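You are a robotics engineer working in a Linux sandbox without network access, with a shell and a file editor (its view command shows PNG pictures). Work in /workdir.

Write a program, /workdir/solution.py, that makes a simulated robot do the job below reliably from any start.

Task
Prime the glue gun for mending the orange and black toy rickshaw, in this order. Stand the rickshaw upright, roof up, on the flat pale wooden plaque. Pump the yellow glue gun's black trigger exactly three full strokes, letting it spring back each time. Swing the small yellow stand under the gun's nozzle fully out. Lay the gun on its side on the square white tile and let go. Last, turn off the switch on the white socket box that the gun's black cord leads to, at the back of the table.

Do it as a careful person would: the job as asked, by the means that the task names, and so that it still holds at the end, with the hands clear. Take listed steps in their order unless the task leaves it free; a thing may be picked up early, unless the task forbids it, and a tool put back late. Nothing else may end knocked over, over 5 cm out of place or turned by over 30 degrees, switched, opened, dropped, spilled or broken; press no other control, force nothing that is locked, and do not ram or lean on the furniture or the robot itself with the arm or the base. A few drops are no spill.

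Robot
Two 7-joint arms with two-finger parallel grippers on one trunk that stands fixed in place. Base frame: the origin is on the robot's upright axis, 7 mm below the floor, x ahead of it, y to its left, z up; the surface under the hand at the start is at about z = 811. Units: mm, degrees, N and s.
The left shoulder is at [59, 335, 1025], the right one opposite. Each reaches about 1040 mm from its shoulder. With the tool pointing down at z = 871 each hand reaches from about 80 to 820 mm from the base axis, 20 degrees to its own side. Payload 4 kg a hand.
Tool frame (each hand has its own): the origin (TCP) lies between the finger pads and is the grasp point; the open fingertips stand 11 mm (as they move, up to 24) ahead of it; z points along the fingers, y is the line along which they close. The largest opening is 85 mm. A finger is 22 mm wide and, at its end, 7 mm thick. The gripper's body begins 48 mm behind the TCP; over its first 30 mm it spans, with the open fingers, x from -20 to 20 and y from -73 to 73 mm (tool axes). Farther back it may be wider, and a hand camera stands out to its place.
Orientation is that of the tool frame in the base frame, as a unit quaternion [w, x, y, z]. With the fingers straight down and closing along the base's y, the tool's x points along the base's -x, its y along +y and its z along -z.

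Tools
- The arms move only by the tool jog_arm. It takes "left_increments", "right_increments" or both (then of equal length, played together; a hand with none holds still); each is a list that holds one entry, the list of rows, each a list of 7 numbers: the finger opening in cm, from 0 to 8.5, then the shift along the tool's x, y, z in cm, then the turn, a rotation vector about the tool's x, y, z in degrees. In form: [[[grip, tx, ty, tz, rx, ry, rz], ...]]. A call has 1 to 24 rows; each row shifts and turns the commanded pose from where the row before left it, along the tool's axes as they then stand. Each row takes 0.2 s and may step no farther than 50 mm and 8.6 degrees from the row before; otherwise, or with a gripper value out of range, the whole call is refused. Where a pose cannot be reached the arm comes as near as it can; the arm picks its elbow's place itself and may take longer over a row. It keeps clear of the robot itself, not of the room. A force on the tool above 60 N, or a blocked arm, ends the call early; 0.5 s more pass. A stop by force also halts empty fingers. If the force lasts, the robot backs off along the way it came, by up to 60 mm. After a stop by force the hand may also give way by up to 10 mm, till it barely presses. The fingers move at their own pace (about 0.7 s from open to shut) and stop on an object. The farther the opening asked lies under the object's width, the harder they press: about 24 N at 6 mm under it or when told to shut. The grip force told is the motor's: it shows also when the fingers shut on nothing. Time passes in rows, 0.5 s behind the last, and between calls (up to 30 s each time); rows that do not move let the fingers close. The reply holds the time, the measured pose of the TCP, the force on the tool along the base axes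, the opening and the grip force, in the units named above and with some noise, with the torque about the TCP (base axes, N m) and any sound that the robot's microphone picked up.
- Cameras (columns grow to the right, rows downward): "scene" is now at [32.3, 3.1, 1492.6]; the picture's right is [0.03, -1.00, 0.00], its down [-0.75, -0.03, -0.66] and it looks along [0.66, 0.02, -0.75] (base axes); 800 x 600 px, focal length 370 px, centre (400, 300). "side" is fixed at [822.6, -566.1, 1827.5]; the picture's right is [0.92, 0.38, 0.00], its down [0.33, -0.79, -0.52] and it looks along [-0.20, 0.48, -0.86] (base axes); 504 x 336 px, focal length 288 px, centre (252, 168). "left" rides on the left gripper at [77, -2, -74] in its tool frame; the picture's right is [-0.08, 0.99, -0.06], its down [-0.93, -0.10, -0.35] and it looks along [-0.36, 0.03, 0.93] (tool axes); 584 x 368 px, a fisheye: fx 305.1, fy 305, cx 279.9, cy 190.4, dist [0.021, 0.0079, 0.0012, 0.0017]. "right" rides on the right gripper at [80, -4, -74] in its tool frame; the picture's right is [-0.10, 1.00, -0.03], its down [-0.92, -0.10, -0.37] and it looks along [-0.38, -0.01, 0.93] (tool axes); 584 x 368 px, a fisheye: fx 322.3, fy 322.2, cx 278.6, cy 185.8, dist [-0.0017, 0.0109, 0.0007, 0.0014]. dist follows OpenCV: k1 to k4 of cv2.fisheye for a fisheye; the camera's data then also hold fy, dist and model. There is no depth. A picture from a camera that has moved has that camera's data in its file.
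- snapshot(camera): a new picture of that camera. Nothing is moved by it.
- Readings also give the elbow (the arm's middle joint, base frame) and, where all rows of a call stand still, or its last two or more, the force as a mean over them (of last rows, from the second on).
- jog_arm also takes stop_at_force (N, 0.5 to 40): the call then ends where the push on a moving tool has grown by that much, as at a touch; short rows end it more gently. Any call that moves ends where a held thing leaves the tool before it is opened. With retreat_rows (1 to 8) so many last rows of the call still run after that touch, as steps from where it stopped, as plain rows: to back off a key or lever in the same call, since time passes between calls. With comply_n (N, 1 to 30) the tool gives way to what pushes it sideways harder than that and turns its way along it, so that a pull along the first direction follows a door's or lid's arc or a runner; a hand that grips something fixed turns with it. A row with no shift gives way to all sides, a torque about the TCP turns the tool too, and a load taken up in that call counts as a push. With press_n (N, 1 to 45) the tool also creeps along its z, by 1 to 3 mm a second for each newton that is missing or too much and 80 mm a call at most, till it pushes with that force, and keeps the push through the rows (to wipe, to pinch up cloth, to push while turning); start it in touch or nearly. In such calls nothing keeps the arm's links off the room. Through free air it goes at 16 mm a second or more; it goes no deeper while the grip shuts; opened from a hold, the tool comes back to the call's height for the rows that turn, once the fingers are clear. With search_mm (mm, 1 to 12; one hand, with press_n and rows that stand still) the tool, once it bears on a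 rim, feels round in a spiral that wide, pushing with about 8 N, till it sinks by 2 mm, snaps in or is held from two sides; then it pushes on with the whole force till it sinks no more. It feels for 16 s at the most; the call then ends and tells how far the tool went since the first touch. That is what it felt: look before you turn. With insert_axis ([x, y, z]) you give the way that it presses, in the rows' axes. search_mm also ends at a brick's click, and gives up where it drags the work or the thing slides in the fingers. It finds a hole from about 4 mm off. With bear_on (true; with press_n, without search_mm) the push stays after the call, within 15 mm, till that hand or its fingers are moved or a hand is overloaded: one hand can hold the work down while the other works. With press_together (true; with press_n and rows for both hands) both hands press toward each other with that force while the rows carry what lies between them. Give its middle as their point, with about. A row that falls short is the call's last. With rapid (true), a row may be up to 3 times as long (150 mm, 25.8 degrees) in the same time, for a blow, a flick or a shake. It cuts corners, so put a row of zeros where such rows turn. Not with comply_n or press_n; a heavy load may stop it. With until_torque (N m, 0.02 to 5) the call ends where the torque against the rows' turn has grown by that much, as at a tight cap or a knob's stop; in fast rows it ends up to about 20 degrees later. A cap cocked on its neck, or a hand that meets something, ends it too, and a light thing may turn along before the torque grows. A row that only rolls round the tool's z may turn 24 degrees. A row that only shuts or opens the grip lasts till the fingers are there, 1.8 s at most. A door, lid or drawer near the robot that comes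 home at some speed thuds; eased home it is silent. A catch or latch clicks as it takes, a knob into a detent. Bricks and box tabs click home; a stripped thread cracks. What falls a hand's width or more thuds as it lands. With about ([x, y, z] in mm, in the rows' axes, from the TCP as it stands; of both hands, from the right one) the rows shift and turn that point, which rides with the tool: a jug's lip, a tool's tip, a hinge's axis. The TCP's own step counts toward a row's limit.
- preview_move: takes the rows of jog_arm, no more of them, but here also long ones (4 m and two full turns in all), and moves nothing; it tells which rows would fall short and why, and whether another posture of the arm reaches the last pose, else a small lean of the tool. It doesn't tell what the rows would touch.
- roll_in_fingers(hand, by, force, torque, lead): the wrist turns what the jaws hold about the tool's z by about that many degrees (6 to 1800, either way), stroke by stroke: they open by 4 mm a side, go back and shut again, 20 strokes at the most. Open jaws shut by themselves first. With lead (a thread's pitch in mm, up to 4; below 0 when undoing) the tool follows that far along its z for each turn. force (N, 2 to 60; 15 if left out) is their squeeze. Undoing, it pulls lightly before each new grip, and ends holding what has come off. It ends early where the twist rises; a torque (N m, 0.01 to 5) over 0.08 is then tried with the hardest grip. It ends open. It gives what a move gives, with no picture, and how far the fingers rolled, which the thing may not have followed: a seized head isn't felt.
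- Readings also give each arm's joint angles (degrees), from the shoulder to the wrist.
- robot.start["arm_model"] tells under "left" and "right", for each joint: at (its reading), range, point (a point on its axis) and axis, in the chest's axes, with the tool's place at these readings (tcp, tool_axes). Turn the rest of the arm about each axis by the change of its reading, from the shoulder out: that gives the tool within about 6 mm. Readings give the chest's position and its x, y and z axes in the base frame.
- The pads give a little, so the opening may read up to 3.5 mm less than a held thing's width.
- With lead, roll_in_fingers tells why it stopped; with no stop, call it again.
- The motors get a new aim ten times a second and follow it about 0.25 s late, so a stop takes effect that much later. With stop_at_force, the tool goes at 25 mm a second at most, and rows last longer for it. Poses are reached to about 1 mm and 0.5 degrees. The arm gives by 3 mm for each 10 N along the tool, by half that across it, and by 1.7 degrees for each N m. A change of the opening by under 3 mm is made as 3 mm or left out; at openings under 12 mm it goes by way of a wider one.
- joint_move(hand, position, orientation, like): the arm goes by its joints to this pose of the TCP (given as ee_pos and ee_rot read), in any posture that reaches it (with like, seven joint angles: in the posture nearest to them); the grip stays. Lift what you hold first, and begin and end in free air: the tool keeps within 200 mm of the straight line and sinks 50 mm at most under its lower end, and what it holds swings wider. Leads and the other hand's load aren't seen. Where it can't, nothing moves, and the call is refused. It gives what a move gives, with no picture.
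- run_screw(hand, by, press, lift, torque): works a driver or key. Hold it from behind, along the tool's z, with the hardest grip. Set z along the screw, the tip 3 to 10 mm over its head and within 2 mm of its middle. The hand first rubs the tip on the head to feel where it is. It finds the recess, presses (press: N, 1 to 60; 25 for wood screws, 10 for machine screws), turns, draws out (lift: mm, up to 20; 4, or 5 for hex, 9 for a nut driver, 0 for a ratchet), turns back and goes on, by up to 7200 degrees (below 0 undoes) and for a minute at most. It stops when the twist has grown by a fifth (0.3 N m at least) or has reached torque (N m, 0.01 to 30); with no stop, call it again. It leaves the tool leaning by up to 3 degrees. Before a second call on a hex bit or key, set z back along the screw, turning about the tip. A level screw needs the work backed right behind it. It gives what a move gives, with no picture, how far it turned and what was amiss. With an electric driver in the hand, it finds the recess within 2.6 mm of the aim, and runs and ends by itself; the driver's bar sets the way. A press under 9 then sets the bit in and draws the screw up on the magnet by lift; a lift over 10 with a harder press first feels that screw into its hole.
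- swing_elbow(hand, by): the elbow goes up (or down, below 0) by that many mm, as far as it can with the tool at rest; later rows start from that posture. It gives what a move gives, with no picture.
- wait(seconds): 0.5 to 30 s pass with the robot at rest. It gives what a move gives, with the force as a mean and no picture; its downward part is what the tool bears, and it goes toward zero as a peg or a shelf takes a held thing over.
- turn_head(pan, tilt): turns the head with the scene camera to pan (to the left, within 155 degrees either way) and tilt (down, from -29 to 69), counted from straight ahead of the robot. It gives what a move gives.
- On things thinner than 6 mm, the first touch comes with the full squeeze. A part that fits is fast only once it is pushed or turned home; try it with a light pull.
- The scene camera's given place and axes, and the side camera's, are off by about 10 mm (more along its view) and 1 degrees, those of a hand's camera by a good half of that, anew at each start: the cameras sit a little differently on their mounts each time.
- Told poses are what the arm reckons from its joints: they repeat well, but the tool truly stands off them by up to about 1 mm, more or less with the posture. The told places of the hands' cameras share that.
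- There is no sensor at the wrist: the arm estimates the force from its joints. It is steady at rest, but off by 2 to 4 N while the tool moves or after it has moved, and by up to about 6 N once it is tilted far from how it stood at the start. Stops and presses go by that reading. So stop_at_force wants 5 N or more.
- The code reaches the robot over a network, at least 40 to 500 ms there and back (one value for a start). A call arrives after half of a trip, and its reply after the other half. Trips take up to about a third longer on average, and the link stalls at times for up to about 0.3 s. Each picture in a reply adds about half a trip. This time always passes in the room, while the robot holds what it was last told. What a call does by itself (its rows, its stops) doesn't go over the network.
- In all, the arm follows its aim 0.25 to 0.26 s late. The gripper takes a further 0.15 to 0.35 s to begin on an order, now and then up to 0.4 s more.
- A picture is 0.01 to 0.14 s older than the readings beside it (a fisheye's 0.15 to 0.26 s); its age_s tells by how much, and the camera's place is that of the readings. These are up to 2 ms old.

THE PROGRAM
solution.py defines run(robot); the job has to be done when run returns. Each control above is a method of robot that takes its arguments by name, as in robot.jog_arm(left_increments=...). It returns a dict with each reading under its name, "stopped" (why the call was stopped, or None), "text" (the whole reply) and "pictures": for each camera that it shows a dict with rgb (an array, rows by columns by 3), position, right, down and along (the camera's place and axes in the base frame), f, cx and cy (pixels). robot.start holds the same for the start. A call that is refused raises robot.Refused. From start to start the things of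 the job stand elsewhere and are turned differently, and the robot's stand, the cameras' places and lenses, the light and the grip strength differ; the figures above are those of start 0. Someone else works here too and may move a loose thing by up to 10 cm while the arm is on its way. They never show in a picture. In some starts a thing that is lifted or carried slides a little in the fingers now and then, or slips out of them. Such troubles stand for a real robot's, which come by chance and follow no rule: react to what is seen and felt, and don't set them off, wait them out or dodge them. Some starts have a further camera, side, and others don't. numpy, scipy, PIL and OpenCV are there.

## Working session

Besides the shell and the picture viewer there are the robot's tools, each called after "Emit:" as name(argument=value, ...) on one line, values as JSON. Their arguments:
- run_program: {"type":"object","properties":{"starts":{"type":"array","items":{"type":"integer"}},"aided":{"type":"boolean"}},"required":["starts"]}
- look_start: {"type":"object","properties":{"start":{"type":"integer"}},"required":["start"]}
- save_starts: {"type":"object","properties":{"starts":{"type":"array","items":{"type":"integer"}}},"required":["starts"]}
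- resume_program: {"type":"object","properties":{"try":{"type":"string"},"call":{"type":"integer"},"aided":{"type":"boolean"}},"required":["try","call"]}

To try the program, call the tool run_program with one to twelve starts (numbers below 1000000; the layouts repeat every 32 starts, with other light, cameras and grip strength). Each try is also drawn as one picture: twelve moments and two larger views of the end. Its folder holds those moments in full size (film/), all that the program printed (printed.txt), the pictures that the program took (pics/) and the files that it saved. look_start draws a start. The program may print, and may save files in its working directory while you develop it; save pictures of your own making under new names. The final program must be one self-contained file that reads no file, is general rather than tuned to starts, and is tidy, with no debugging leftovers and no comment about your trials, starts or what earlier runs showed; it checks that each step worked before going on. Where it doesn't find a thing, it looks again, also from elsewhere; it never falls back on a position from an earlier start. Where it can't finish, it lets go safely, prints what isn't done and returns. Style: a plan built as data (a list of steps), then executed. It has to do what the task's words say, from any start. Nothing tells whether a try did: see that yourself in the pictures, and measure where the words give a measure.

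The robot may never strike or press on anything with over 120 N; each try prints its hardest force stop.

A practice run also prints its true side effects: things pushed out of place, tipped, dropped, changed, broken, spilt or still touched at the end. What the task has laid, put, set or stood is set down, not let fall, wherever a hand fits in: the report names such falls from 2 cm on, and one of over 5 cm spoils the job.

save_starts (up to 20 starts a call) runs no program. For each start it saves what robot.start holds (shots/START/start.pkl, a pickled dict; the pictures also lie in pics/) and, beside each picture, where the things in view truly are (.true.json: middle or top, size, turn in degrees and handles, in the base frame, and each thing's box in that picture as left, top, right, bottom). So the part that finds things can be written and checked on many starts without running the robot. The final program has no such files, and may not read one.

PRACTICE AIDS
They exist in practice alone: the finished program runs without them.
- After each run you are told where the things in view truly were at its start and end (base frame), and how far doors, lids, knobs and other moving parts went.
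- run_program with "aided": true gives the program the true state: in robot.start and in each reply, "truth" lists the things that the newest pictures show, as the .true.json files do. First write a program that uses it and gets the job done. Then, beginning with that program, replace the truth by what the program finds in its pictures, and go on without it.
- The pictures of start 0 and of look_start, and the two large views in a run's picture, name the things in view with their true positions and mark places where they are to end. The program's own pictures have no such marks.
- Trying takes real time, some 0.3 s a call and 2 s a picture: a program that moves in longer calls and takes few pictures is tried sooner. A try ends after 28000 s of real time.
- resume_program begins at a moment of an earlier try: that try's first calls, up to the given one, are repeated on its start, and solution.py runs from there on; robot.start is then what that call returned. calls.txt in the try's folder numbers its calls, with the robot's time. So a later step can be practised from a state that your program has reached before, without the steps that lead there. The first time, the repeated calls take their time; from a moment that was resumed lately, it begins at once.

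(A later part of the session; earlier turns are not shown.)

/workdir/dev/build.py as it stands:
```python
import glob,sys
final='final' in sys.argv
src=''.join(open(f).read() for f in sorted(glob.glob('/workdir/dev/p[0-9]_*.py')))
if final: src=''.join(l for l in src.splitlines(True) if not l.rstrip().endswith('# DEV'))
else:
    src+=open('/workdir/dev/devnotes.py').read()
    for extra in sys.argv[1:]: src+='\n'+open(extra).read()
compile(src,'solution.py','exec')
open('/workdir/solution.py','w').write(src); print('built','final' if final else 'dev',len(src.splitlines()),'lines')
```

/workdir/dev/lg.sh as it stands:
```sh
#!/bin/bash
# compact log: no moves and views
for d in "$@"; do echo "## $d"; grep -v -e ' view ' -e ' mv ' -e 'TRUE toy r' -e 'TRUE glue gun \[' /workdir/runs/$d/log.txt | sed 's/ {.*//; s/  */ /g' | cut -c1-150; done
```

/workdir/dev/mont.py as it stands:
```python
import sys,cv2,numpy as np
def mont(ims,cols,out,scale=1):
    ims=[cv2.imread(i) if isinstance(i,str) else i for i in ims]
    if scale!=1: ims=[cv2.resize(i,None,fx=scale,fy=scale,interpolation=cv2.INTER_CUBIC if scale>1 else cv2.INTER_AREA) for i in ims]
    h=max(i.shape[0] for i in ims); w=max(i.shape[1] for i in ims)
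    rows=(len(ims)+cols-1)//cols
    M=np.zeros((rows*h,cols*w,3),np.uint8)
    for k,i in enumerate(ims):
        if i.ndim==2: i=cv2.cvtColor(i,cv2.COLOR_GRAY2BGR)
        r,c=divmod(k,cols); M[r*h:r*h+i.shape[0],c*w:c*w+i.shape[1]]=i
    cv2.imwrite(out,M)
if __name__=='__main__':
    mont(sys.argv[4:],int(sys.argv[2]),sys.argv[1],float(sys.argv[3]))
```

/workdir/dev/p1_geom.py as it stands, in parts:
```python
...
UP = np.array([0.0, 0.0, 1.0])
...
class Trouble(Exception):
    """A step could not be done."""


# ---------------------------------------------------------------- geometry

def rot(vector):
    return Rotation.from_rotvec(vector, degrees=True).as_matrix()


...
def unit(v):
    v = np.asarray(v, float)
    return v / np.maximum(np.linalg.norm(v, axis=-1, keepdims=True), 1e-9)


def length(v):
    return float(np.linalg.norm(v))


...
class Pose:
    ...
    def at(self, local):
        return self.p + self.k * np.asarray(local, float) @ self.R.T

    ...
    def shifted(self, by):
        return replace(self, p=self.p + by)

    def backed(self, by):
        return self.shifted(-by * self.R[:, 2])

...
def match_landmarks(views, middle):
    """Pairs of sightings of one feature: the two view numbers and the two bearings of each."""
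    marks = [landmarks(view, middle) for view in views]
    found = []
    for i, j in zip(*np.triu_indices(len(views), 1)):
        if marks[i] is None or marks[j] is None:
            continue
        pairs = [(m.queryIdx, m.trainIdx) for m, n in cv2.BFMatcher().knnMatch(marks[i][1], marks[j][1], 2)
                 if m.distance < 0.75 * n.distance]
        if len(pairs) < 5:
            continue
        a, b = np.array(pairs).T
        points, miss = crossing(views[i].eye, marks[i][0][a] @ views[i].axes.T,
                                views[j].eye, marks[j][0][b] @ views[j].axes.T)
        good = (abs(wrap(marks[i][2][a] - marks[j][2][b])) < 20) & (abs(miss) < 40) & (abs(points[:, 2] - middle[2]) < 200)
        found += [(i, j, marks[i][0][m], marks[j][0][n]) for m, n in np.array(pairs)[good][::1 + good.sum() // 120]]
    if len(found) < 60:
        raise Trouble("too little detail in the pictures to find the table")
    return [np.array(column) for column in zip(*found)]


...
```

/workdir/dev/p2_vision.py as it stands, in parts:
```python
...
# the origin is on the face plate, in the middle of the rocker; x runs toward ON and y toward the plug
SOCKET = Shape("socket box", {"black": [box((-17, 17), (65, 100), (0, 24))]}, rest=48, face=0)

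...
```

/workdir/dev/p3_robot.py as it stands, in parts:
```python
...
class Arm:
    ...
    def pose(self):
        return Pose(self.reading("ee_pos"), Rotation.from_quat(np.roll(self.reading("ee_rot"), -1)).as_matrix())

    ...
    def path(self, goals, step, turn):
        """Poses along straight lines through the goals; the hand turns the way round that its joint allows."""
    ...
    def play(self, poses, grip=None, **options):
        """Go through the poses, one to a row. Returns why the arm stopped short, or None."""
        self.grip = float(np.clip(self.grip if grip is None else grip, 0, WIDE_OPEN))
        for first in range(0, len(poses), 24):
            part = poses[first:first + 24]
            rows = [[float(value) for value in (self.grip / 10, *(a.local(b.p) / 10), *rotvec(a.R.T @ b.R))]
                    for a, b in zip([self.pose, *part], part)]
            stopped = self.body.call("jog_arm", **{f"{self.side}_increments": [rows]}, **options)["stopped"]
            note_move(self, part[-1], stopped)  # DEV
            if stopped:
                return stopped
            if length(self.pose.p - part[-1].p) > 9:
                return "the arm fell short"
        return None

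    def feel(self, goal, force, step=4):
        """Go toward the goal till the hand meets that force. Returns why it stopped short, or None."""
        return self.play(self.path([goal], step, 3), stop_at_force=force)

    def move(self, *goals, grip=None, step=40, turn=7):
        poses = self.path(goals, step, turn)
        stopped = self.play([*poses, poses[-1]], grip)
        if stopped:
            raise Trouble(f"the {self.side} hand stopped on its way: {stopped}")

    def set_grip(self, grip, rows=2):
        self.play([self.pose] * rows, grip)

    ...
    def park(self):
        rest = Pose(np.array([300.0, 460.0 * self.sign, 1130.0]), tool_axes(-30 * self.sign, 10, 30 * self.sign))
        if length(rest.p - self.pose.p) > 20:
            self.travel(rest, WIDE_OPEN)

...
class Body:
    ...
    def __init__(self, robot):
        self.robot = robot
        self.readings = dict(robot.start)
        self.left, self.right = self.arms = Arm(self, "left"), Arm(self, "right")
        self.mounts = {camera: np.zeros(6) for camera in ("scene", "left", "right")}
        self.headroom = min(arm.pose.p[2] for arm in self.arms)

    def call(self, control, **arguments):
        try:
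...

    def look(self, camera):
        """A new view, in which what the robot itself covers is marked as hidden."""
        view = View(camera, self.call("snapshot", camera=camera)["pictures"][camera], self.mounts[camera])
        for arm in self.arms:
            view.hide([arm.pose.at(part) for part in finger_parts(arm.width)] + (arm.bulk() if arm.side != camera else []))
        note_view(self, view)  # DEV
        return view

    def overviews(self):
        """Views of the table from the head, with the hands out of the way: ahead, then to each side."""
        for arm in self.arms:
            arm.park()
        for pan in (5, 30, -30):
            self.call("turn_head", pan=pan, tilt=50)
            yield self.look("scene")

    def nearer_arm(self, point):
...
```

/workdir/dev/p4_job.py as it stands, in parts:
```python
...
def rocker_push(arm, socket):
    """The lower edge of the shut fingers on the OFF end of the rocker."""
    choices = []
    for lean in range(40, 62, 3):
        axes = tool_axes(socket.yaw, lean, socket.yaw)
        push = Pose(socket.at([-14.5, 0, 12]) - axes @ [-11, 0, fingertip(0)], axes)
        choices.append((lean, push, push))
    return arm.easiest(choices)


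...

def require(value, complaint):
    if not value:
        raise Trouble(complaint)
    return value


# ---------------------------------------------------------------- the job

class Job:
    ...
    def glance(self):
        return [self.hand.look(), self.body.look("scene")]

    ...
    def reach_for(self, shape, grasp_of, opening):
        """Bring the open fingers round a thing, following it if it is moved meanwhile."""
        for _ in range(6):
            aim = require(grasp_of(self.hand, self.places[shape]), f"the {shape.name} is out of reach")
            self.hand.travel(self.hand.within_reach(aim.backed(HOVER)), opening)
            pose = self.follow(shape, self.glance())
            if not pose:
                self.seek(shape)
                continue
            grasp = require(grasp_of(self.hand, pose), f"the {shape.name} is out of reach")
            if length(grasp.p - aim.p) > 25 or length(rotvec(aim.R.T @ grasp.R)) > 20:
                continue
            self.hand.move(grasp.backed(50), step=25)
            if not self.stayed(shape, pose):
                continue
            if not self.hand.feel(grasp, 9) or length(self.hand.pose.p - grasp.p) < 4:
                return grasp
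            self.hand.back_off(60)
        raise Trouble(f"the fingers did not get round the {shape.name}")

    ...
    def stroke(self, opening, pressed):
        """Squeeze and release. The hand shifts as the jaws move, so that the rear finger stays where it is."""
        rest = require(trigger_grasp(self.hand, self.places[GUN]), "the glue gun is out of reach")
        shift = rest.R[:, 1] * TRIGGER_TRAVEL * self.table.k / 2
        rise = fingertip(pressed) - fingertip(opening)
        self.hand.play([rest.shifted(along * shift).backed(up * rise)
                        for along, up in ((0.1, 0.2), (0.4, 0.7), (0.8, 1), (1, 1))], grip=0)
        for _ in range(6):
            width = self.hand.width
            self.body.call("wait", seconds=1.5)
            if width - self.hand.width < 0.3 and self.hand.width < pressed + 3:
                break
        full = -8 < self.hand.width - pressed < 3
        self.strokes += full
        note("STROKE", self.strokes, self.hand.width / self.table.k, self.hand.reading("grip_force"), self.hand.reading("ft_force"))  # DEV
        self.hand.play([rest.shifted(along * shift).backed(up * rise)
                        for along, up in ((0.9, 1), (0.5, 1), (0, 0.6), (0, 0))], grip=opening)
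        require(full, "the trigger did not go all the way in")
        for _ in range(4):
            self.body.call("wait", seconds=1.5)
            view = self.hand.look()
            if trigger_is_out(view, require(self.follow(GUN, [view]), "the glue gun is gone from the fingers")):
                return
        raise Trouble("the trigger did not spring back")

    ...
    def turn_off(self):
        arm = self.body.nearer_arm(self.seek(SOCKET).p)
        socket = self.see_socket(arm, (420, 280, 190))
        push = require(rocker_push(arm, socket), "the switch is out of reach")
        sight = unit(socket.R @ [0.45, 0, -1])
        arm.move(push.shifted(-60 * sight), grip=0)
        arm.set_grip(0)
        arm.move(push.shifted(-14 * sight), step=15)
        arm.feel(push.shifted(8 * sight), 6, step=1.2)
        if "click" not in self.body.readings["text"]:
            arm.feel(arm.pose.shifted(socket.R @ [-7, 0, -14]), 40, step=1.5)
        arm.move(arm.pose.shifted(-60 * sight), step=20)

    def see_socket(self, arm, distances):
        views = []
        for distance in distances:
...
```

```bash
cd /workdir; python3 - <<'E'
import re
def sub(f,a,b):
    s=open(f).read(); assert s.count(a)==1,(f,a,s.count(a)); open(f,'w').write(s.replace(a,b))
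f='dev/p3_robot.py'
sub(f,'''            if length(self.pose.p - part[-1].p) > 9:
                return "the arm fell short"
''','')
sub(f,'''        poses = self.path(goals, step, turn)
        stopped = self.play([*poses, poses[-1]], grip)
        if stopped:
            raise Trouble(f"the {self.side} hand stopped on its way: {stopped}")
''','''        """Go through the goals. A hand that was pushing on something ends off its goal, and is then corrected."""
        for route, tolerance in ((goals, 3), (goals[-1:], 9)):
            poses = self.path(route, step, turn)
            stopped = self.play([*poses, poses[-1]], grip)
            require(not stopped, f"the {self.side} hand stopped on its way: {stopped}")
            if length(self.pose.p - goals[-1].p) < tolerance:
                return
        raise Trouble(f"the {self.side} hand fell short")
''')
sub(f,'''    def overviews(self):
        """Views of the table from the head, with the hands out of the way: ahead, then to each side."""
        for arm in self.arms:
            arm.park()
        for pan in (5, 30, -30):
            self.call("turn_head", pan=pan, tilt=50)
            yield self.look("scene")
''','''    def overview(self, pan=5):
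        if pan != self.pan:
            self.call("turn_head", pan=pan, tilt=50)
            self.pan = pan
        return self.look("scene")

    def overviews(self):
        """Views of the table from the head, with the hands out of the way: ahead, then to each side."""
        for arm in self.arms:
            arm.park()
        return (self.overview(pan) for pan in (5, -30, 30))
''')
sub(f,'''        self.headroom = min(arm.pose.p[2] for arm in self.arms)
''','''        self.headroom = min(arm.pose.p[2] for arm in self.arms)
        self.pan = None
''')
sub('dev/p1_geom.py','''    """A step could not be done."""
''','''    """A step could not be done."""


def require(value, complaint):
    if not value:
        raise Trouble(complaint)
    return value
''')
sub('dev/p1_geom.py','''    if len(found) < 60:
        raise Trouble("too little detail in the pictures to find the table")
''','''    require(len(found) >= 60, "too little detail in the pictures to find the table")
''')
f='dev/p4_job.py'
sub(f,'''def require(value, complaint):
    if not value:
        raise Trouble(complaint)
    return value


''','')
sub(f,'self.body.look("scene")]','self.body.overview()]')
sub(f,'''            if not self.hand.feel(grasp, 9) or length(self.hand.pose.p - grasp.p) < 4:
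''','''            self.hand.feel(grasp, 9)
            if length(self.hand.pose.p - grasp.p) < 4:
''')
sub(f,'''(0.8, 1), (1, 1))], grip=0)''','''(0.8, 1), (1, 1))], grip=pressed - 35)''')
sub(f,'socket.at([-14.5, 0, 12])','socket.at([-14, 0, 8.5])')
sub(f,'''        sight = unit(socket.R @ [0.45, 0, -1])
        arm.move(push.shifted(-60 * sight), grip=0)
        arm.set_grip(0)
        arm.move(push.shifted(-14 * sight), step=15)
        arm.feel(push.shifted(8 * sight), 6, step=1.2)
        if "click" not in self.body.readings["text"]:
            arm.feel(arm.pose.shifted(socket.R @ [-7, 0, -14]), 40, step=1.5)
        arm.move(arm.pose.shifted(-60 * sight), step=20)
''','''        arm.set_grip(0)
        arm.move(push.shifted(35 * UP).backed(20), push.shifted(14 * UP), step=20)
        arm.feel(push.shifted(-3 * UP), 6, step=2)
        for force in range(8, 45, 6):
            stopped = arm.play([arm.pose] * 6, press_n=force, insert_axis=(-UP @ push.R).tolist())
            if stopped or self.body.heard("click"):
                break
        arm.play(arm.path([arm.pose.shifted((force + 30) * UP)], 15, 5))
''')
sub('dev/p3_robot.py','''    def look(self, camera):
        """A new''','''    def heard(self, sound):
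        return sound in self.readings["text"].partition("heard:")[2]

    def look(self, camera):
        """A new''')
sub('dev/p2_vision.py','rest=48, face=0','rest=51, face=0')
E
grep -n 'SOCKET = ' dev/p2_vision.py; python3 dev/build.py
```

```text
92:SOCKET = Shape("socket box", {"black": [box((-17, 17), (65, 100), (0, 24))]}, rest=51, face=0)
built dev 1283 lines
```

Emit:
run_program(starts=[1,3,4,5,6,7], aided=true)

```text
start 1: the program ran to its end; ended at 174 s after 106 calls; force stops 0; side effects: none; picture: runs/013_start1/film.png
truly, at the start (base frame, mm): toy rickshaw middle [497.0, 202.0, 822.0], turned -17.0 degrees; wooden plaque middle [254.0, 268.0, 797.0], turned -2.0 degrees; glue gun trigger middle [592.0, -7.0, 812.0], slid to -0.0 (shut 0.0, open 15.0); glue gun stand middle [674.0, -15.0, 822.0], turned to 0.0 degrees (shut 0.0, open 80.0); glue gun middle [609.0, 9.0, 814.0], turned 4.0 degrees; ceramic tile middle [274.0, 74.0, 794.0], turned 96.0 degrees; socket switch middle [874.0, -495.0, 844.0], turned to 10.0 degrees (shut -10.0, open 10.0); toy wheel middle [456.0, 188.0, 800.0], turned -26.0 degrees; toy wheel middle [692.0, 190.0, 794.0], turned -94.0 degrees; toy wheel middle [706.0, 206.0, 794.0], turned -69.0 degrees; red paint jar middle [686.0, 78.0, 811.0], turned -122.0 degrees; toy wheel middle [716.0, 188.0, 794.0], turned -45.0 degrees; toy truck middle [538.0, -245.0, 817.0], turned -82.0 degrees; yellow paint jar middle [675.0, 46.0, 811.0], turned -154.0 degrees; rear axle middle [533.0, -208.0, 803.0], turned to 0.0 degrees (shut 0.0, open 360.0); orange paint jar middle [721.0, 81.0, 811.0], turned -129.0 degrees
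truly, at the end (base frame, mm): toy rickshaw middle [498.0, 202.0, 822.0], turned -16.0 degrees; wooden plaque middle [254.0, 268.0, 797.0], turned -2.0 degrees; glue gun trigger middle [592.0, -7.0, 812.0], slid to -0.0 (shut 0.0, open 15.0); glue gun stand middle [674.0, -15.0, 822.0], turned to 0.0 degrees (shut 0.0, open 80.0); glue gun middle [609.0, 9.0, 814.0], turned 4.0 degrees; ceramic tile middle [274.0, 74.0, 794.0], turned 96.0 degrees; socket switch middle [874.0, -495.0, 844.0], turned to 10.0 degrees (shut -10.0, open 10.0); clay pot middle [555.0, -391.0, 827.0], turned -94.0 degrees; front axle middle [543.0, -278.0, 803.0], turned to 0.0 degrees (shut 0.0, open 360.0)
truly, parts that move: glue gun trigger slides from 0 (shut) to 15 (open) mm: -0 at the start, -0 to -0 on the way, -0 at the end; glue gun stand turns from 0 (shut) to 80 (open) degrees: 0 at the start, 0 to 0 on the way, 0 at the end; socket switch turns from -10 (shut) to 10 (open) degrees: 10 at the start, 10 to 10 on the way, 10 at the end; rear axle turns from 0 (shut) to 360 (open) degrees: 0 at the start, 0 to 0 on the way, 0 at the end; front axle turns from 0 (shut) to 360 (open) degrees: 0 at the start, 0 to 0 on the way, 0 at the end
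stand the rickshaw on the plaque: the plaque is out of reach
stand the rickshaw on the plaque: the plaque is out of reach
stand the rickshaw on the plaque: the plaque is out of reach
stand the rickshaw on the plaque: the plaque is out of reach
stand the rickshaw on the plaque: the plaque is out of reach
stand the rickshaw on the plaque: the plaque is out of reach
Not done: stand the rickshaw on the plaque; pump the trigger three full strokes; swing the stand fully out; lay the glue gun on the tile; turn off the switch on the socket box

start 3: the program ran to its end; ended at 372 s after 229 calls; force stops 0; side effects: none; picture: runs/013_start3/film.png
truly, at the start (base frame, mm): toy rickshaw middle [498.0, 342.0, 818.0], turned -108.0 degrees; wooden plaque middle [334.0, 516.0, 792.0], turned -6.0 degrees; glue gun trigger middle [598.0, 0.0, 808.0], slid to -0.0 (shut 0.0, open 15.0); glue gun stand middle [680.0, -8.0, 817.0], turned to 0.0 degrees (shut 0.0, open 80.0); glue gun middle [615.0, 16.0, 809.0], turned 3.0 degrees; ceramic tile middle [269.0, -93.0, 790.0], turned -84.0 degrees; socket switch middle [878.0, -488.0, 839.0], turned to 10.0 degrees (shut -10.0, open 10.0); rear axle middle [538.0, -200.0, 799.0], turned to 0.0 degrees (shut 0.0, open 360.0); toy truck middle [544.0, -237.0, 812.0], turned -82.0 degrees; front axle middle [548.0, -270.0, 799.0], turned to 0.0 degrees (shut 0.0, open 360.0); glue gun cord middle [561.0, -282.0, 793.0]; clay pot middle [559.0, -383.0, 822.0], turned -94.0 degrees; clay saucer middle [701.0, -32.0, 793.0], turned -94.0 degrees; yellow paint jar middle [682.0, 53.0, 806.0], turned -154.0 degrees; red paint jar middle [692.0, 85.0, 806.0], turned -122.0 degrees; blue paint jar middle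 [716.0, 56.0, 806.0], turned -164.0 degrees
truly, at the end (base frame, mm): toy rickshaw middle [332.0, 515.0, 830.0], turned 174.0 degrees; wooden plaque middle [334.0, 516.0, 792.0], turned -6.0 degrees; glue gun trigger middle [223.0, -138.0, 808.0], slid to -0.0 (shut 0.0, open 15.0); glue gun stand middle [216.0, -208.0, 808.0], turned to 80.0 degrees (shut 0.0, open 80.0); glue gun middle [241.0, -153.0, 807.0], turned -82.0 degrees; ceramic tile middle [201.0, -147.0, 790.0], turned -72.0 degrees; socket switch middle [878.0, -488.0, 839.0], turned to 10.0 degrees (shut -10.0, open 10.0); glue gun cord middle [460.0, -304.0, 794.0]; clay pot middle [559.0, -383.0, 822.0], turned -94.0 degrees; sponge middle [519.0, 652.0, 803.0]
truly, parts that move: glue gun trigger slides from 0 (shut) to 15 (open) mm: -0 at the start, -0 to 14.7 on the way, -0 at the end; glue gun stand turns from 0 (shut) to 80 (open) degrees: 0 at the start, 0 to 80 on the way, 80 at the end; socket switch turns from -10 (shut) to 10 (open) degrees: 10 at the start, 9.2 to 10 on the way, 10 at the end; rear axle turns from 0 (shut) to 360 (open) degrees: 0 at the start, 0 to 0 on the way, 0 at the end; front axle turns from 0 (shut) to 360 (open) degrees: 0 at the start, 0 to 0 on the way, 0 at the end; spray bottle trigger turns from 0 (shut) to 20 (open) degrees: -0 at the start, -0 to -0 on the way, -0 at the end
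lay the glue gun on the tile: the glue gun does not come to rest over the tile
lay the glue gun on the tile: the glue gun does not come to rest over the tile
turn off the switch on the socket box: the check failed
turn off the switch on the socket box: the check failed
turn off the switch on the socket box: the check failed
turn off the switch on the socket box: the check failed
Not done: turn off the switch on the socket box

start 4: the program ran to its end; ended at 218 s after 122 calls; force stops 0; side effects: none; picture: runs/013_start4/film.png
truly, at the start (base frame, mm): toy rickshaw middle [558.0, 476.0, 762.0], turned 89.0 degrees; wooden plaque middle [346.0, 307.0, 739.0], turned 89.0 degrees; glue gun trigger middle [632.0, -6.0, 753.0], slid to -0.0 (shut 0.0, open 14.0); glue gun stand middle [708.0, -17.0, 762.0], turned to 0.0 degrees (shut 0.0, open 80.0); glue gun middle [649.0, 8.0, 754.0], turned 1.0 degrees; ceramic tile middle [326.0, -189.0, 736.0], turned -173.0 degrees; socket switch middle [874.0, -469.0, 782.0], turned to 10.0 degrees (shut -10.0, open 10.0); toy truck middle [573.0, -224.0, 757.0], turned -84.0 degrees; glue gun cord middle [554.0, -249.0, 739.0]; front axle middle [576.0, -255.0, 744.0], turned to 0.0 degrees (shut 0.0, open 360.0); clay pot middle [582.0, -360.0, 766.0], turned -96.0 degrees; rear axle middle [570.0, -189.0, 744.0], turned to 0.0 degrees (shut 0.0, open 360.0); toy wheel middle [734.0, 173.0, 736.0], turned -96.0 degrees; red paint jar middle [723.0, 70.0, 751.0], turned -124.0 degrees; yellow paint jar middle [712.0, 40.0, 751.0], turned -156.0 degrees; toy wheel middle [747.0, 188.0, 736.0], turned -71.0 degrees
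truly, at the end (base frame, mm): toy rickshaw middle [346.0, 312.0, 774.0], turned 91.0 degrees; wooden plaque middle [346.0, 307.0, 739.0], turned 89.0 degrees; glue gun trigger middle [338.0, -185.0, 753.0], slid to -0.0 (shut 0.0, open 14.0); glue gun stand middle [328.0, -250.0, 753.0], turned to 80.0 degrees (shut 0.0, open 80.0); glue gun middle [353.0, -200.0, 752.0], turned -84.0 degrees; ceramic tile middle [325.0, -189.0, 736.0], turned -173.0 degrees; socket switch middle [873.0, -469.0, 782.0], turned to -10.0 degrees (shut -10.0, open 10.0)
truly, parts that move: glue gun trigger slides from 0 (shut) to 14 (open) mm: -0 at the start, -0 to 13.6 on the way, -0 at the end; glue gun stand turns from 0 (shut) to 80 (open) degrees: 0 at the start, 0 to 80 on the way, 80 at the end; socket switch turns from -10 (shut) to 10 (open) degrees: 10 at the start, -10 to 10 on the way, -10 at the end; front axle turns from 0 (shut) to 360 (open) degrees: 0 at the start, 0 to 0 on the way, 0 at the end; rear axle turns from 0 (shut) to 360 (open) degrees: 0 at the start, 0 to 0 on the way, 0 at the end; spray bottle trigger turns from 0 (shut) to 20 (open) degrees: -0 at the start, -0 to -0 on the way, -0 at the end
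All steps done.

start 5: the program ran to its end; ended at 319 s after 172 calls; force stops 0; side effects: none; picture: runs/013_start5/film.png
truly, at the start (base frame, mm): toy rickshaw middle [492.0, 347.0, 760.0], turned -47.0 degrees; wooden plaque middle [271.0, 408.0, 737.0], turned 0.0 degrees; glue gun trigger middle [622.0, 34.0, 751.0], slid to -0.0 (shut 0.0, open 14.0); glue gun stand middle [698.0, 37.0, 760.0], turned to 0.0 degrees (shut 0.0, open 80.0); glue gun middle [636.0, 51.0, 752.0], turned 11.0 degrees; ceramic tile middle [296.0, 118.0, 734.0], turned 166.0 degrees; socket switch middle [940.0, -377.0, 780.0], turned to 10.0 degrees (shut -10.0, open 10.0); toy truck middle [602.0, -190.0, 755.0], turned -74.0 degrees; rear axle middle [593.0, -157.0, 743.0], turned to 0.0 degrees (shut 0.0, open 360.0); toy wheel middle [453.0, 356.0, 739.0], turned -58.0 degrees; front axle middle [610.0, -220.0, 743.0], turned to 0.0 degrees (shut 0.0, open 360.0); glue gun cord middle [609.0, -228.0, 737.0]; clay pot middle [635.0, -322.0, 764.0], turned -86.0 degrees; toy wheel middle [700.0, 243.0, 734.0], turned -61.0 degrees; toy wheel middle [689.0, 227.0, 734.0], turned -86.0 degrees; newspaper middle [748.0, 319.0, 732.0], its own corners [[625.0, 480.0, 753.0], [615.0, 151.0, 737.0], [880.0, 150.0, 731.0], [882.0, 488.0, 735.0]], 100% lying open
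truly, at the end (base frame, mm): toy rickshaw middle [270.0, 410.0, 772.0], turned -1.0 degrees; wooden plaque middle [271.0, 408.0, 737.0], turned 0.0 degrees; glue gun trigger middle [294.0, 76.0, 751.0], slid to -0.0 (shut 0.0, open 14.0); glue gun stand middle [286.0, 11.0, 745.0], turned to 80.0 degrees (shut 0.0, open 80.0); glue gun middle [310.0, 61.0, 749.0], turned -83.0 degrees; ceramic tile middle [296.0, 118.0, 734.0], turned 166.0 degrees; socket switch middle [939.0, -377.0, 780.0], turned to -10.0 degrees (shut -10.0, open 10.0); toy wheel middle [237.0, 387.0, 751.0], turned -25.0 degrees
truly, parts that move: glue gun trigger slides from 0 (shut) to 14 (open) mm: -0 at the start, -0 to 13.6 on the way, -0 at the end; glue gun stand turns from 0 (shut) to 80 (open) degrees: 0 at the start, 0 to 80 on the way, 80 at the end; socket switch turns from -10 (shut) to 10 (open) degrees: 10 at the start, -10 to 10 on the way, -10 at the end; rear axle turns from 0 (shut) to 360 (open) degrees: 0 at the start, 0 to 0 on the way, 0 at the end; front axle turns from 0 (shut) to 360 (open) degrees: 0 at the start, 0 to 0 on the way, 0 at the end; spray bottle trigger turns from 0 (shut) to 20 (open) degrees: -0 at the start, -0 to -0 on the way, -0 at the end
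stand the rickshaw on the plaque: the left hand fell short
swing the stand fully out: the check failed
lay the glue gun on the tile: the tile is not in sight
lay the glue gun on the tile: the tile is not in sight
All steps done.

start 6: the program ran to its end; ended at 209 s after 110 calls; force stops 0; side effects: none; picture: runs/013_start6/film.png
truly, at the start (base frame, mm): toy rickshaw middle [520.0, 412.0, 854.0], turned 114.0 degrees; wooden plaque middle [318.0, 564.0, 828.0], turned 139.0 degrees; glue gun trigger middle [605.0, 159.0, 844.0], slid to -0.0 (shut 0.0, open 15.0); glue gun stand middle [689.0, 162.0, 854.0], turned to 0.0 degrees (shut 0.0, open 80.0); glue gun middle [620.0, 177.0, 846.0], turned 11.0 degrees; ceramic tile middle [352.0, 252.0, 826.0], turned -40.0 degrees; socket switch middle [959.0, -294.0, 876.0], turned to 10.0 degrees (shut -10.0, open 10.0); toy truck middle [584.0, -89.0, 849.0], turned -74.0 degrees; rear axle middle [574.0, -52.0, 835.0], turned to 0.0 degrees (shut 0.0, open 360.0); front axle middle [594.0, -122.0, 835.0], turned to 0.0 degrees (shut 0.0, open 360.0); glue gun cord middle [597.0, -128.0, 829.0]; toy wheel middle [679.0, 372.0, 825.0], turned -86.0 degrees; red paint jar middle [688.0, 258.0, 842.0], turned -114.0 degrees; yellow paint jar middle [682.0, 225.0, 842.0], turned -146.0 degrees; toy wheel middle [690.0, 390.0, 825.0], turned -61.0 degrees; clay pot middle [621.0, -235.0, 859.0], turned -86.0 degrees
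truly, at the end (base frame, mm): toy rickshaw middle [321.0, 569.0, 867.0], turned 138.0 degrees; wooden plaque middle [318.0, 564.0, 828.0], turned 139.0 degrees; glue gun trigger middle [362.0, 258.0, 846.0], slid to -0.0 (shut 0.0, open 15.0); glue gun stand middle [368.0, 186.0, 845.0], turned to 80.0 degrees (shut 0.0, open 80.0); glue gun middle [382.0, 246.0, 846.0], turned -70.0 degrees; ceramic tile middle [352.0, 252.0, 826.0], turned -40.0 degrees; socket switch middle [957.0, -294.0, 876.0], turned to -10.0 degrees (shut -10.0, open 10.0)
truly, parts that move: glue gun trigger slides from 0 (shut) to 15 (open) mm: -0 at the start, -0 to 15 on the way, -0 at the end; glue gun stand turns from 0 (shut) to 80 (open) degrees: 0 at the start, 0 to 80 on the way, 80 at the end; socket switch turns from -10 (shut) to 10 (open) degrees: 10 at the start, -10 to 10 on the way, -10 at the end; rear axle turns from 0 (shut) to 360 (open) degrees: 0 at the start, 0 to 0 on the way, 0 at the end; front axle turns from 0 (shut) to 360 (open) degrees: 0 at the start, 0 to 0 on the way, 0 at the end; spray bottle trigger turns from 0 (shut) to 20 (open) degrees: -0 at the start, -0 to -0 on the way, -0 at the end
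All steps done.

start 7: the program ran to its end; ended at 335 s after 178 calls; force stops 0; side effects: none; picture: runs/013_start7/film.png
truly, at the start (base frame, mm): toy rickshaw middle [577.0, 361.0, 754.0], turned -70.0 degrees; wooden plaque middle [344.0, 249.0, 730.0], turned 32.0 degrees; glue gun trigger middle [598.0, -5.0, 744.0], slid to -0.0 (shut 0.0, open 13.0); glue gun stand middle [673.0, -12.0, 753.0], turned to 0.0 degrees (shut 0.0, open 80.0); glue gun middle [614.0, 10.0, 746.0], turned 3.0 degrees; ceramic tile middle [309.0, -8.0, 728.0], turned 79.0 degrees; socket switch middle [854.0, -449.0, 773.0], turned to 10.0 degrees (shut -10.0, open 10.0); toy truck middle [549.0, -221.0, 749.0], turned -82.0 degrees; rear axle middle [544.0, -187.0, 736.0], turned to 0.0 degrees (shut 0.0, open 360.0); toy wheel middle [545.0, 383.0, 733.0], turned -76.0 degrees; front axle middle [554.0, -251.0, 736.0], turned to 0.0 degrees (shut 0.0, open 360.0); glue gun cord middle [541.0, -251.0, 731.0]; clay pot middle [564.0, -354.0, 758.0], turned -94.0 degrees; toy wheel middle [690.0, 174.0, 728.0], turned -94.0 degrees; toy wheel middle [703.0, 189.0, 728.0], turned -69.0 degrees; toy wheel middle [712.0, 172.0, 728.0], turned -44.0 degrees
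truly, at the end (base frame, mm): toy rickshaw middle [342.0, 247.0, 765.0], turned 32.0 degrees; wooden plaque middle [344.0, 249.0, 730.0], turned 32.0 degrees; glue gun trigger middle [319.0, -7.0, 747.0], slid to -0.0 (shut 0.0, open 13.0); glue gun stand middle [313.0, -72.0, 746.0], turned to 80.0 degrees (shut 0.0, open 80.0); glue gun middle [335.0, -22.0, 747.0], turned -81.0 degrees; ceramic tile middle [309.0, -9.0, 728.0], turned 79.0 degrees; socket switch middle [854.0, -449.0, 773.0], turned to 10.0 degrees (shut -10.0, open 10.0)
truly, parts that move: glue gun trigger slides from 0 (shut) to 13 (open) mm: -0 at the start, -0 to 13.4 on the way, -0 at the end; glue gun stand turns from 0 (shut) to 80 (open) degrees: 0 at the start, 0 to 80 on the way, 80 at the end; socket switch turns from -10 (shut) to 10 (open) degrees: 10 at the start, 8.9 to 10 on the way, 10 at the end; rear axle turns from 0 (shut) to 360 (open) degrees: 0 at the start, 0 to 0 on the way, 0 at the end; front axle turns from 0 (shut) to 360 (open) degrees: 0 at the start, 0 to 0 on the way, 0 at the end; spray bottle trigger turns from 0 (shut) to 20 (open) degrees: -0 at the start, -0 to -0 on the way, -0 at the end
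turn off the switch on the socket box: the check failed
turn off the switch on the socket box: the check failed
turn off the switch on the socket box: the check failed
turn off the switch on the socket box: the check failed
Not done: turn off the switch on the socket box
```

```bash
cd /workdir; dev/lg.sh 013_start1 | head -24; echo; grep -A22 'turn off' runs/013_start7/log.txt | head -34 | grep -v view| sed 's/  */ /g' | cut -c1-190 | tail -12
```

```text
## 013_start1
 0.0 ===== find the things on the table
 12.1 locate glue gun scene [0.56, 0.12, 0.1, 0.05, 0.06, 0.02]
 25.8 anchor [ 3.2 -0.2 -0.2] 0.81
 42.1 anchor [ 0.8 -7.7 2.6] 0.81
 46.5 calibrate 1535 1227 [228 463 536 426 436 482 499] 0.22
 46.5 locate glue gun scene [0.61, 0.12, 0.06, 0.07, 0.03, 0.02]
 46.5 SURVEY guess 845.26 level 792.3 k 0.99 [609. 8.4 817.3] yaw 3.6 tilt 6.6 ERR [ 0. -0.6 3.3] -0.4 0.6 k 1.001
 46.5 locate rickshaw scene [0.74, 0.78, 0.13, 0.17, 0.2, 0.18]
 46.5 SEEK rickshaw [496.5 201.2 823.9] yaw -15.8 tilt 3.5 ERR [-0.5 -0.8 1.9] 1.2
 46.5 locate plaque scene [0.42, 0.6, 0.07, 0.26, 0.18, 0.22]
 46.5 SEEK plaque [ 895.4 -508. 798.8] yaw 164.9 tilt 0.0 ERR [ 641.4 -776. 1.8] -13.1
 46.5 locate tile scene [0.97, 0.17, 0.17, 0.1, 0.29, 0.1]
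 46.5 SEEK tile [274.2 73. 795.6] yaw 6.0 tilt 0.0 ERR [ 0.2 -1. 1.6] -0.0
 46.5 ===== stand the rickshaw on the plaque
 60.5 FOLLOW rickshaw 0.99 [497.5 201.5 825.3] yaw -16.5 tilt 4.1 ERR [ 0.5 -0.5 3.3] 0.5
 62.8 FOLLOW rickshaw 0.99 [497.9 201.3 826.4] yaw -16.7 tilt 4.0 ERR [ 0.9 -0.7 4.4] 0.3
 69.4 FOLLOW rickshaw 0.95 [497.5 201.4 853.7] yaw -16.2 tilt 4.6 ERR [ 0.5 -0.6 4.7] 0.8
 69.4 FOLLOW plaque 0.65 [ 898.2 -506.7 798.7] yaw 168.4 tilt 0.0 ERR [ 644.2 -774.7 1.7] -9.6
 69.4 locate plaque left []
 69.4 locate plaque scene [0.18, 0.07, 0.06, 0.01, 0.03, 0.02]
 69.4 -> [ 898.2 -506.7 798.7] yaw 168.4 tilt 0.0 ERR [ 644.2 -774.7 1.7] -9.6
 69.4 TROUBLE the plaque is out of reach
 77.8 ===== stand the rickshaw on the plaque

 201.1 mv r [ 834. -447. 804.] h -4 l 41 err 0.1 0.3 F [-12.6 -2.8 26.7] w 0.0 70.7 q [76, 15, -52] 
 202.9 mv r [ 835. -447. 803.] h -4 l 41 err 0.8 0.3 F [-14.2 -2.8 31.3] w 0.0 70.8 q [76, 14, -53] 
 204.8 mv r [ 835. -447. 803.] h -4 l 41 err 0.1 0.2 F [-18.1 -2.4 37.9] w 0.0 70.7 q [76, 13, -54] 
--
 210.8 ===== turn off the switch on the socket box
 214.9 mv r [ 300. -458. 1131.] h 30 l 10 err 2.0 0.2 F [ 0.3 -0.6 1.1] w 85.1 0.1 q [102, 90, 19] 
 214.9 locate socket box scene [0.95, 0.37, 0.27, 0.13, 0.21, 0.2]
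 214.9 SEEK socket box [ 850.7 -444.1 771.1] yaw -3.9 tilt 0.0 ERR [-3.3 4.9 3.1] 0.1
 222.5 mv r [ 680. -405. 1051.] h -6 l 40 err 3.2 0.6 F [ 1.6 -1.7 3. ] w 85.1 0.2 q [94, 33, -36] 
 223.6 mv r [ 680. -402. 1052.] h -6 l 40 err 0.3 0.3 F [ 2.4 -1.3 2.1] w 85.1 0.0 q [94, 33, -34] 
 223.6 SOCKET 0.76 [ 853.3 -447.8 772.6] yaw -3.6 tilt 0.0 ERR [-0.7 1.2 4.6] 0.4
 225.6 mv r [ 737. -411. 924.] h -6 l 40 err 0.9 0.4 F [-0.3 -0.7 -0.7] w 85.1 0.1 q [95, 16, -54] 
```

```bash
cd /workdir; for s in 7 3; do grep -A40 -m1 'turn off' runs/013_start$s/log.txt | grep -v view| sed 's/  */ /g' | cut -c1-150 | grep -A13 SOCKET | tail -16 | head -14; done; python3 dev/mont.py /tmp/m.png 2 1 $(ls runs/013_start1/pics/*scene.png | sed -n 2p) $(ls runs/013_start7/pics/*right.png | tail -1)
```

```text
 190.9 mv r [ 833. -448. 820.] h -4 l 40 err 0.9 0.4 F [ 0.6 -0.9 0.1] w 0.0 64.8 q [75, 19, -48] 
 193.7 mv r [ 833. -447. 804.] h -4 l 40 err 2.1 0.3 F [-0.4 -3.4 1.2] w 0.0 64.6 q [74, 18, -48] stopped in row 9 (right hand): the force on the tool
 195.5 mv r [ 834. -447. 804.] h -4 l 40 err 0.5 0.3 F [-3.3 -3.7 7.6] w 0.0 70.7 q [75, 17, -49] 
 197.4 mv r [ 834. -447. 804.] h -4 l 40 err 0.4 0.4 F [-4.9 -3.7 13.5] w 0.0 70.2 q [75, 16, -50] 
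 199.2 mv r [ 834. -447. 804.] h -4 l 41 err 0.2 0.4 F [-8.8 -3.3 20. ] w 0.0 70.9 q [75, 15, -51] 
 201.1 mv r [ 834. -447. 804.] h -4 l 41 err 0.1 0.3 F [-12.6 -2.8 26.7] w 0.0 70.7 q [76, 15, -52] 
 202.9 mv r [ 835. -447. 803.] h -4 l 41 err 0.8 0.3 F [-14.2 -2.8 31.3] w 0.0 70.8 q [76, 14, -53] 
 204.8 mv r [ 835. -447. 803.] h -4 l 41 err 0.1 0.2 F [-18.1 -2.4 37.9] w 0.0 70.7 q [76, 13, -54] 
 207.1 TRUE socket switch 9.9
 207.1 mv r [ 837. -448. 803.] h -4 l 42 err 2.2 0.5 F [-2. -2.7 4.1] w 0.0 71.1 q [76, 11, -55] stopped in row 6 (right hand): the arm was blocked (h
 208.8 mv r [ 836. -447. 875.] h -4 l 42 err 2.1 0.2 F [-0.5 -0.7 0.1] w 0.0 64.4 q [74, 22, -41] 
 210.8 mv r [ 760. -414. 868.] h -6 l 40 err 1.1 0.2 F [ 1.3 -1.9 -0.7] w 85.1 0.1 q [92, 13, -67] 
--
 223.6 SOCKET 0.76 [ 853.3 -447.8 772.6] yaw -3.6 tilt 0.0 ERR [-0.7 1.2 4.6] 0.4
 242.4 mv r [ 855. -485. 871.] h -4 l 40 err 2.2 0.3 F [-0.1 -0.1 4.7] w 0.0 43.8 q [65, 30, -29] 
 244.2 mv r [ 855. -485. 871.] h -4 l 40 err 0.1 0.3 F [-0.3 0.2 8.5] w 0.0 43.8 q [66, 29, -30] 
 246.1 mv r [ 855. -485. 871.] h -4 l 41 err 0.1 0.3 F [-2.7 0.6 13.2] w 0.0 43.4 q [66, 29, -30] 
 247.9 mv r [ 856. -486. 870.] h -4 l 41 err 1.2 0.5 F [-4.1 0.9 18.7] w 0.0 43.0 q [66, 28, -30] 
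 249.7 mv r [ 857. -486. 870.] h -4 l 42 err 1.0 0.6 F [-5.6 1.7 25.3] w 0.0 43.8 q [66, 27, -31] 
 251.6 mv r [ 858. -486. 870.] h -4 l 42 err 1.1 0.5 F [-7.2 2.4 31.5] w 0.0 43.2 q [67, 26, -32] 
 253.9 TRUE socket switch 10.0
 253.9 mv r [ 860. -486. 869.] h -4 l 43 err 2.0 0.5 F [1. 2. 3.8] w 0.0 44.3 q [67, 24, -32] stopped in row 6 (right hand): the arm was blocked (hand
 255.5 mv r [ 860. -487. 935.] h -4 l 43 err 2.4 0.3 F [ 1.2 -0.3 1.8] w 0.0 43.4 q [64, 33, -26] 
 257.3 mv r [ 782. -445. 934.] h -8 l 40 err 0.8 0.3 F [1.9 0. 1.7] w 85.0 0.0 q [83, 28, -46] 
 257.3 LAMP 0.77 0.57
--
 268.6 SOCKET 0.76 [ 876.1 -486.9 839. ] yaw -4.4 tilt 0.0 ERR [-0.9 1.1 6. ] -0.4
 270.5 mv r [ 760. -443. 991.] h -8 l 40 err 0.4 0.2 F [1.7 0.1 0.7] w 85.0 0.1 q [83, 32, -39] 
```

View /tmp/m.png

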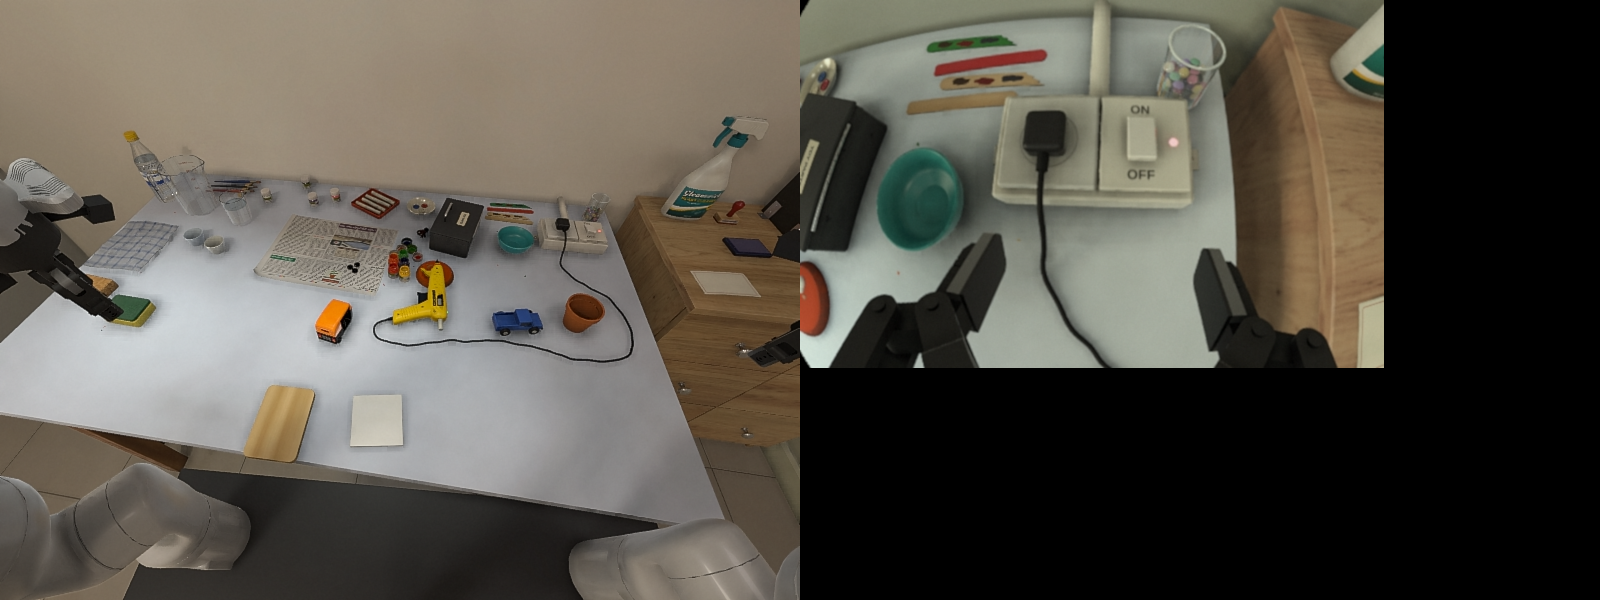

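```bash
cd /workdir; sed -n '/lay the glue/,/turn off/p' runs/013_start3/log.txt | grep -v -e view -e 'TRUE glue' -e 'FOLLOW glue' | sed 's/  */ /g; s/ tilt 0.0//; s/ w .*//' | cut -c1-130 | head -44
```

```text
 153.8 ===== lay the glue gun on the tile
 157.6 mv r [ 300. -460. 1129.] h 30 l 10 err 0.9 0.2 F [ 1.8 -0.1 -1.5]
 157.6 FOLLOW tile 1.0 [268.7 -93. 789. ] yaw 6.2 ERR [-0.3 -0. -1. ] 0.2
 161.8 TRUE ceramic tile [247.0, -109.0, 790.0] -78.0 0
 161.8 mv l [295. -42. 835.] h -159 l 2 err 1.0 0.2 F [ 0.5 1.2 -2. ]
 161.8 FOLLOW tile 0.87 [ 259. -106.1 788.6] yaw 9.8 ERR [12. 2.9 -1.4] -2.2
 163.7 TRUE ceramic tile [238.0, -115.0, 790.0] -77.0 0
 163.7 mv l [286. -54. 834.] h -159 l 7 err 0.4 0.3 F [ 2.6 -0.4 -3.1]
 163.7 FOLLOW tile 0.95 [ 248.7 -112.7 788.5] yaw 12.6 tilt 0.1 ERR [10.7 2.3 -1.5] -0.4
 165.5 TRUE ceramic tile [232.0, -120.0, 790.0] -76.0 0
 165.5 mv l [277. -61. 834.] h -160 l 6 err 1.0 0.3 F [ 2.3 -1.2 -2.4]
 165.5 FOLLOW tile 0.93 [ 239.3 -118.1 788.4] yaw 13.3 tilt 0.1 ERR [ 7.3 1.9 -1.6] -0.7
 167.4 TRUE ceramic tile [224.0, -126.0, 790.0] -75.0 0
 167.4 mv l [267. -67. 835.] h -160 l 7 err 0.6 0.5 F [ 1.2 -1. -0.7]
 167.4 FOLLOW tile 0.96 [ 231.6 -123.2 788.1] yaw 13.7 tilt 0.1 ERR [ 7.6 2.8 -1.9] -1.3
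 169.2 TRUE ceramic tile [219.0, -130.0, 790.0] -74.0 0
 169.2 mv l [259. -71. 834.] h -159 l 6 err 0.7 0.2 F [ 1.4 -1.4 -3.1]
 169.2 TROUBLE the glue gun does not come to rest over the tile
 171.0 mv l [259. -72. 825.] h -159 l 7 err 3.8 0.7 F [1.6 0.1 3.2]
 172.8 mv l [260. -72. 823.] h -160 l 7 err 12.0 0.2 F [ 2.3 -0.2 -0.2]
 174.2 mv l [259. -72. 823.] h -159 l 6 err 0.8 0.5 F [ 2.2 0.1 -1.8]
 176.3 mv l [262. -58. 951.] h -160 l 6 err 0.6 0.2 F [ 1.5 -0.5 -0.1]
 176.3 ===== lay the glue gun on the tile
 177.5 mv l [258. -76. 954.] h -158 l 0 err 0.5 0.4 F [ 1.1 1.2 -1.2]
 179.7 mv l [259. -75. 872.] h -157 l 2 err 0.7 0.3 F [-0.5 0. 0.4]
 183.2 mv l [258. -75. 823.] h -157 l 2 err 0.7 0.2 F [0. 0.3 1. ]
 185.0 mv l [258. -75. 823.] h -157 l 2 err 0.4 0.0 F [0. 0.7 1.2]
 186.2 mv l [257. -74. 844.] h -157 l 2 err 1.2 0.3 F [ 1.7 -0.3 -3.1]
 186.2 FOLLOW tile 0.86 [ 228.7 -128.3 787.7] yaw 12.8 tilt 0.1 ERR [12.7 3.7 -2.3] -3.2
 188.0 mv l [256. -79. 834.] h -159 l 1 err 0.9 0.2 F [ 0.8 -0.4 -1.1]
 188.0 FOLLOW tile 0.87 [ 224.1 -130. 787.3] yaw 13.5 tilt 0.2 ERR [ 8.1 2. -2.7] -2.5
 189.9 TRUE ceramic tile [211.0, -136.0, 790.0] -74.0 0
 189.9 mv l [251. -80. 834.] h -159 l 1 err 0.5 0.4 F [ 0.7 -0.5 -2.1]
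 189.9 FOLLOW tile 0.94 [ 218.6 -133.7 787.1] yaw 14.3 tilt 0.2 ERR [ 7.6 2.3 -2.9] -1.7
 191.8 TRUE ceramic tile [207.0, -139.0, 790.0] -73.0 0
 191.8 mv l [244. -83. 834.] h -159 l 0 err 1.2 0.3 F [-0.2 1.8 -1.5]
 191.8 FOLLOW tile 0.93 [ 215. -137.4 787. ] yaw 15.2 tilt 0.2 ERR [ 8. 1.6 -3. ] -1.8
 193.6 TRUE ceramic tile [204.0, -142.0, 790.0] -73.0 0
 193.6 mv l [242. -87. 833.] h -159 l 0 err 0.4 0.1 F [ 1.1 1.3 -1.5]
 193.6 FOLLOW tile 0.97 [ 211.3 -140.6 787. ] yaw 16.6 tilt 0.2 ERR [ 7.3 1.4 -3. ] -0.4
 195.4 mv l [238. -91. 834.] h -159 l 0 err 0.8 0.2 F [ 1.5 0.7 -1.7]
 195.4 TROUBLE the glue gun does not come to rest over the tile
 197.5 mv l [238. -92. 825.] h -159 l 0 err 4.6 0.1 F [1.5 2.4 0. ]
 199.2 mv l [237. -92. 825.] h -159 l 1 err 1.2 0.5 F [0.5 1.1 0.1]
```

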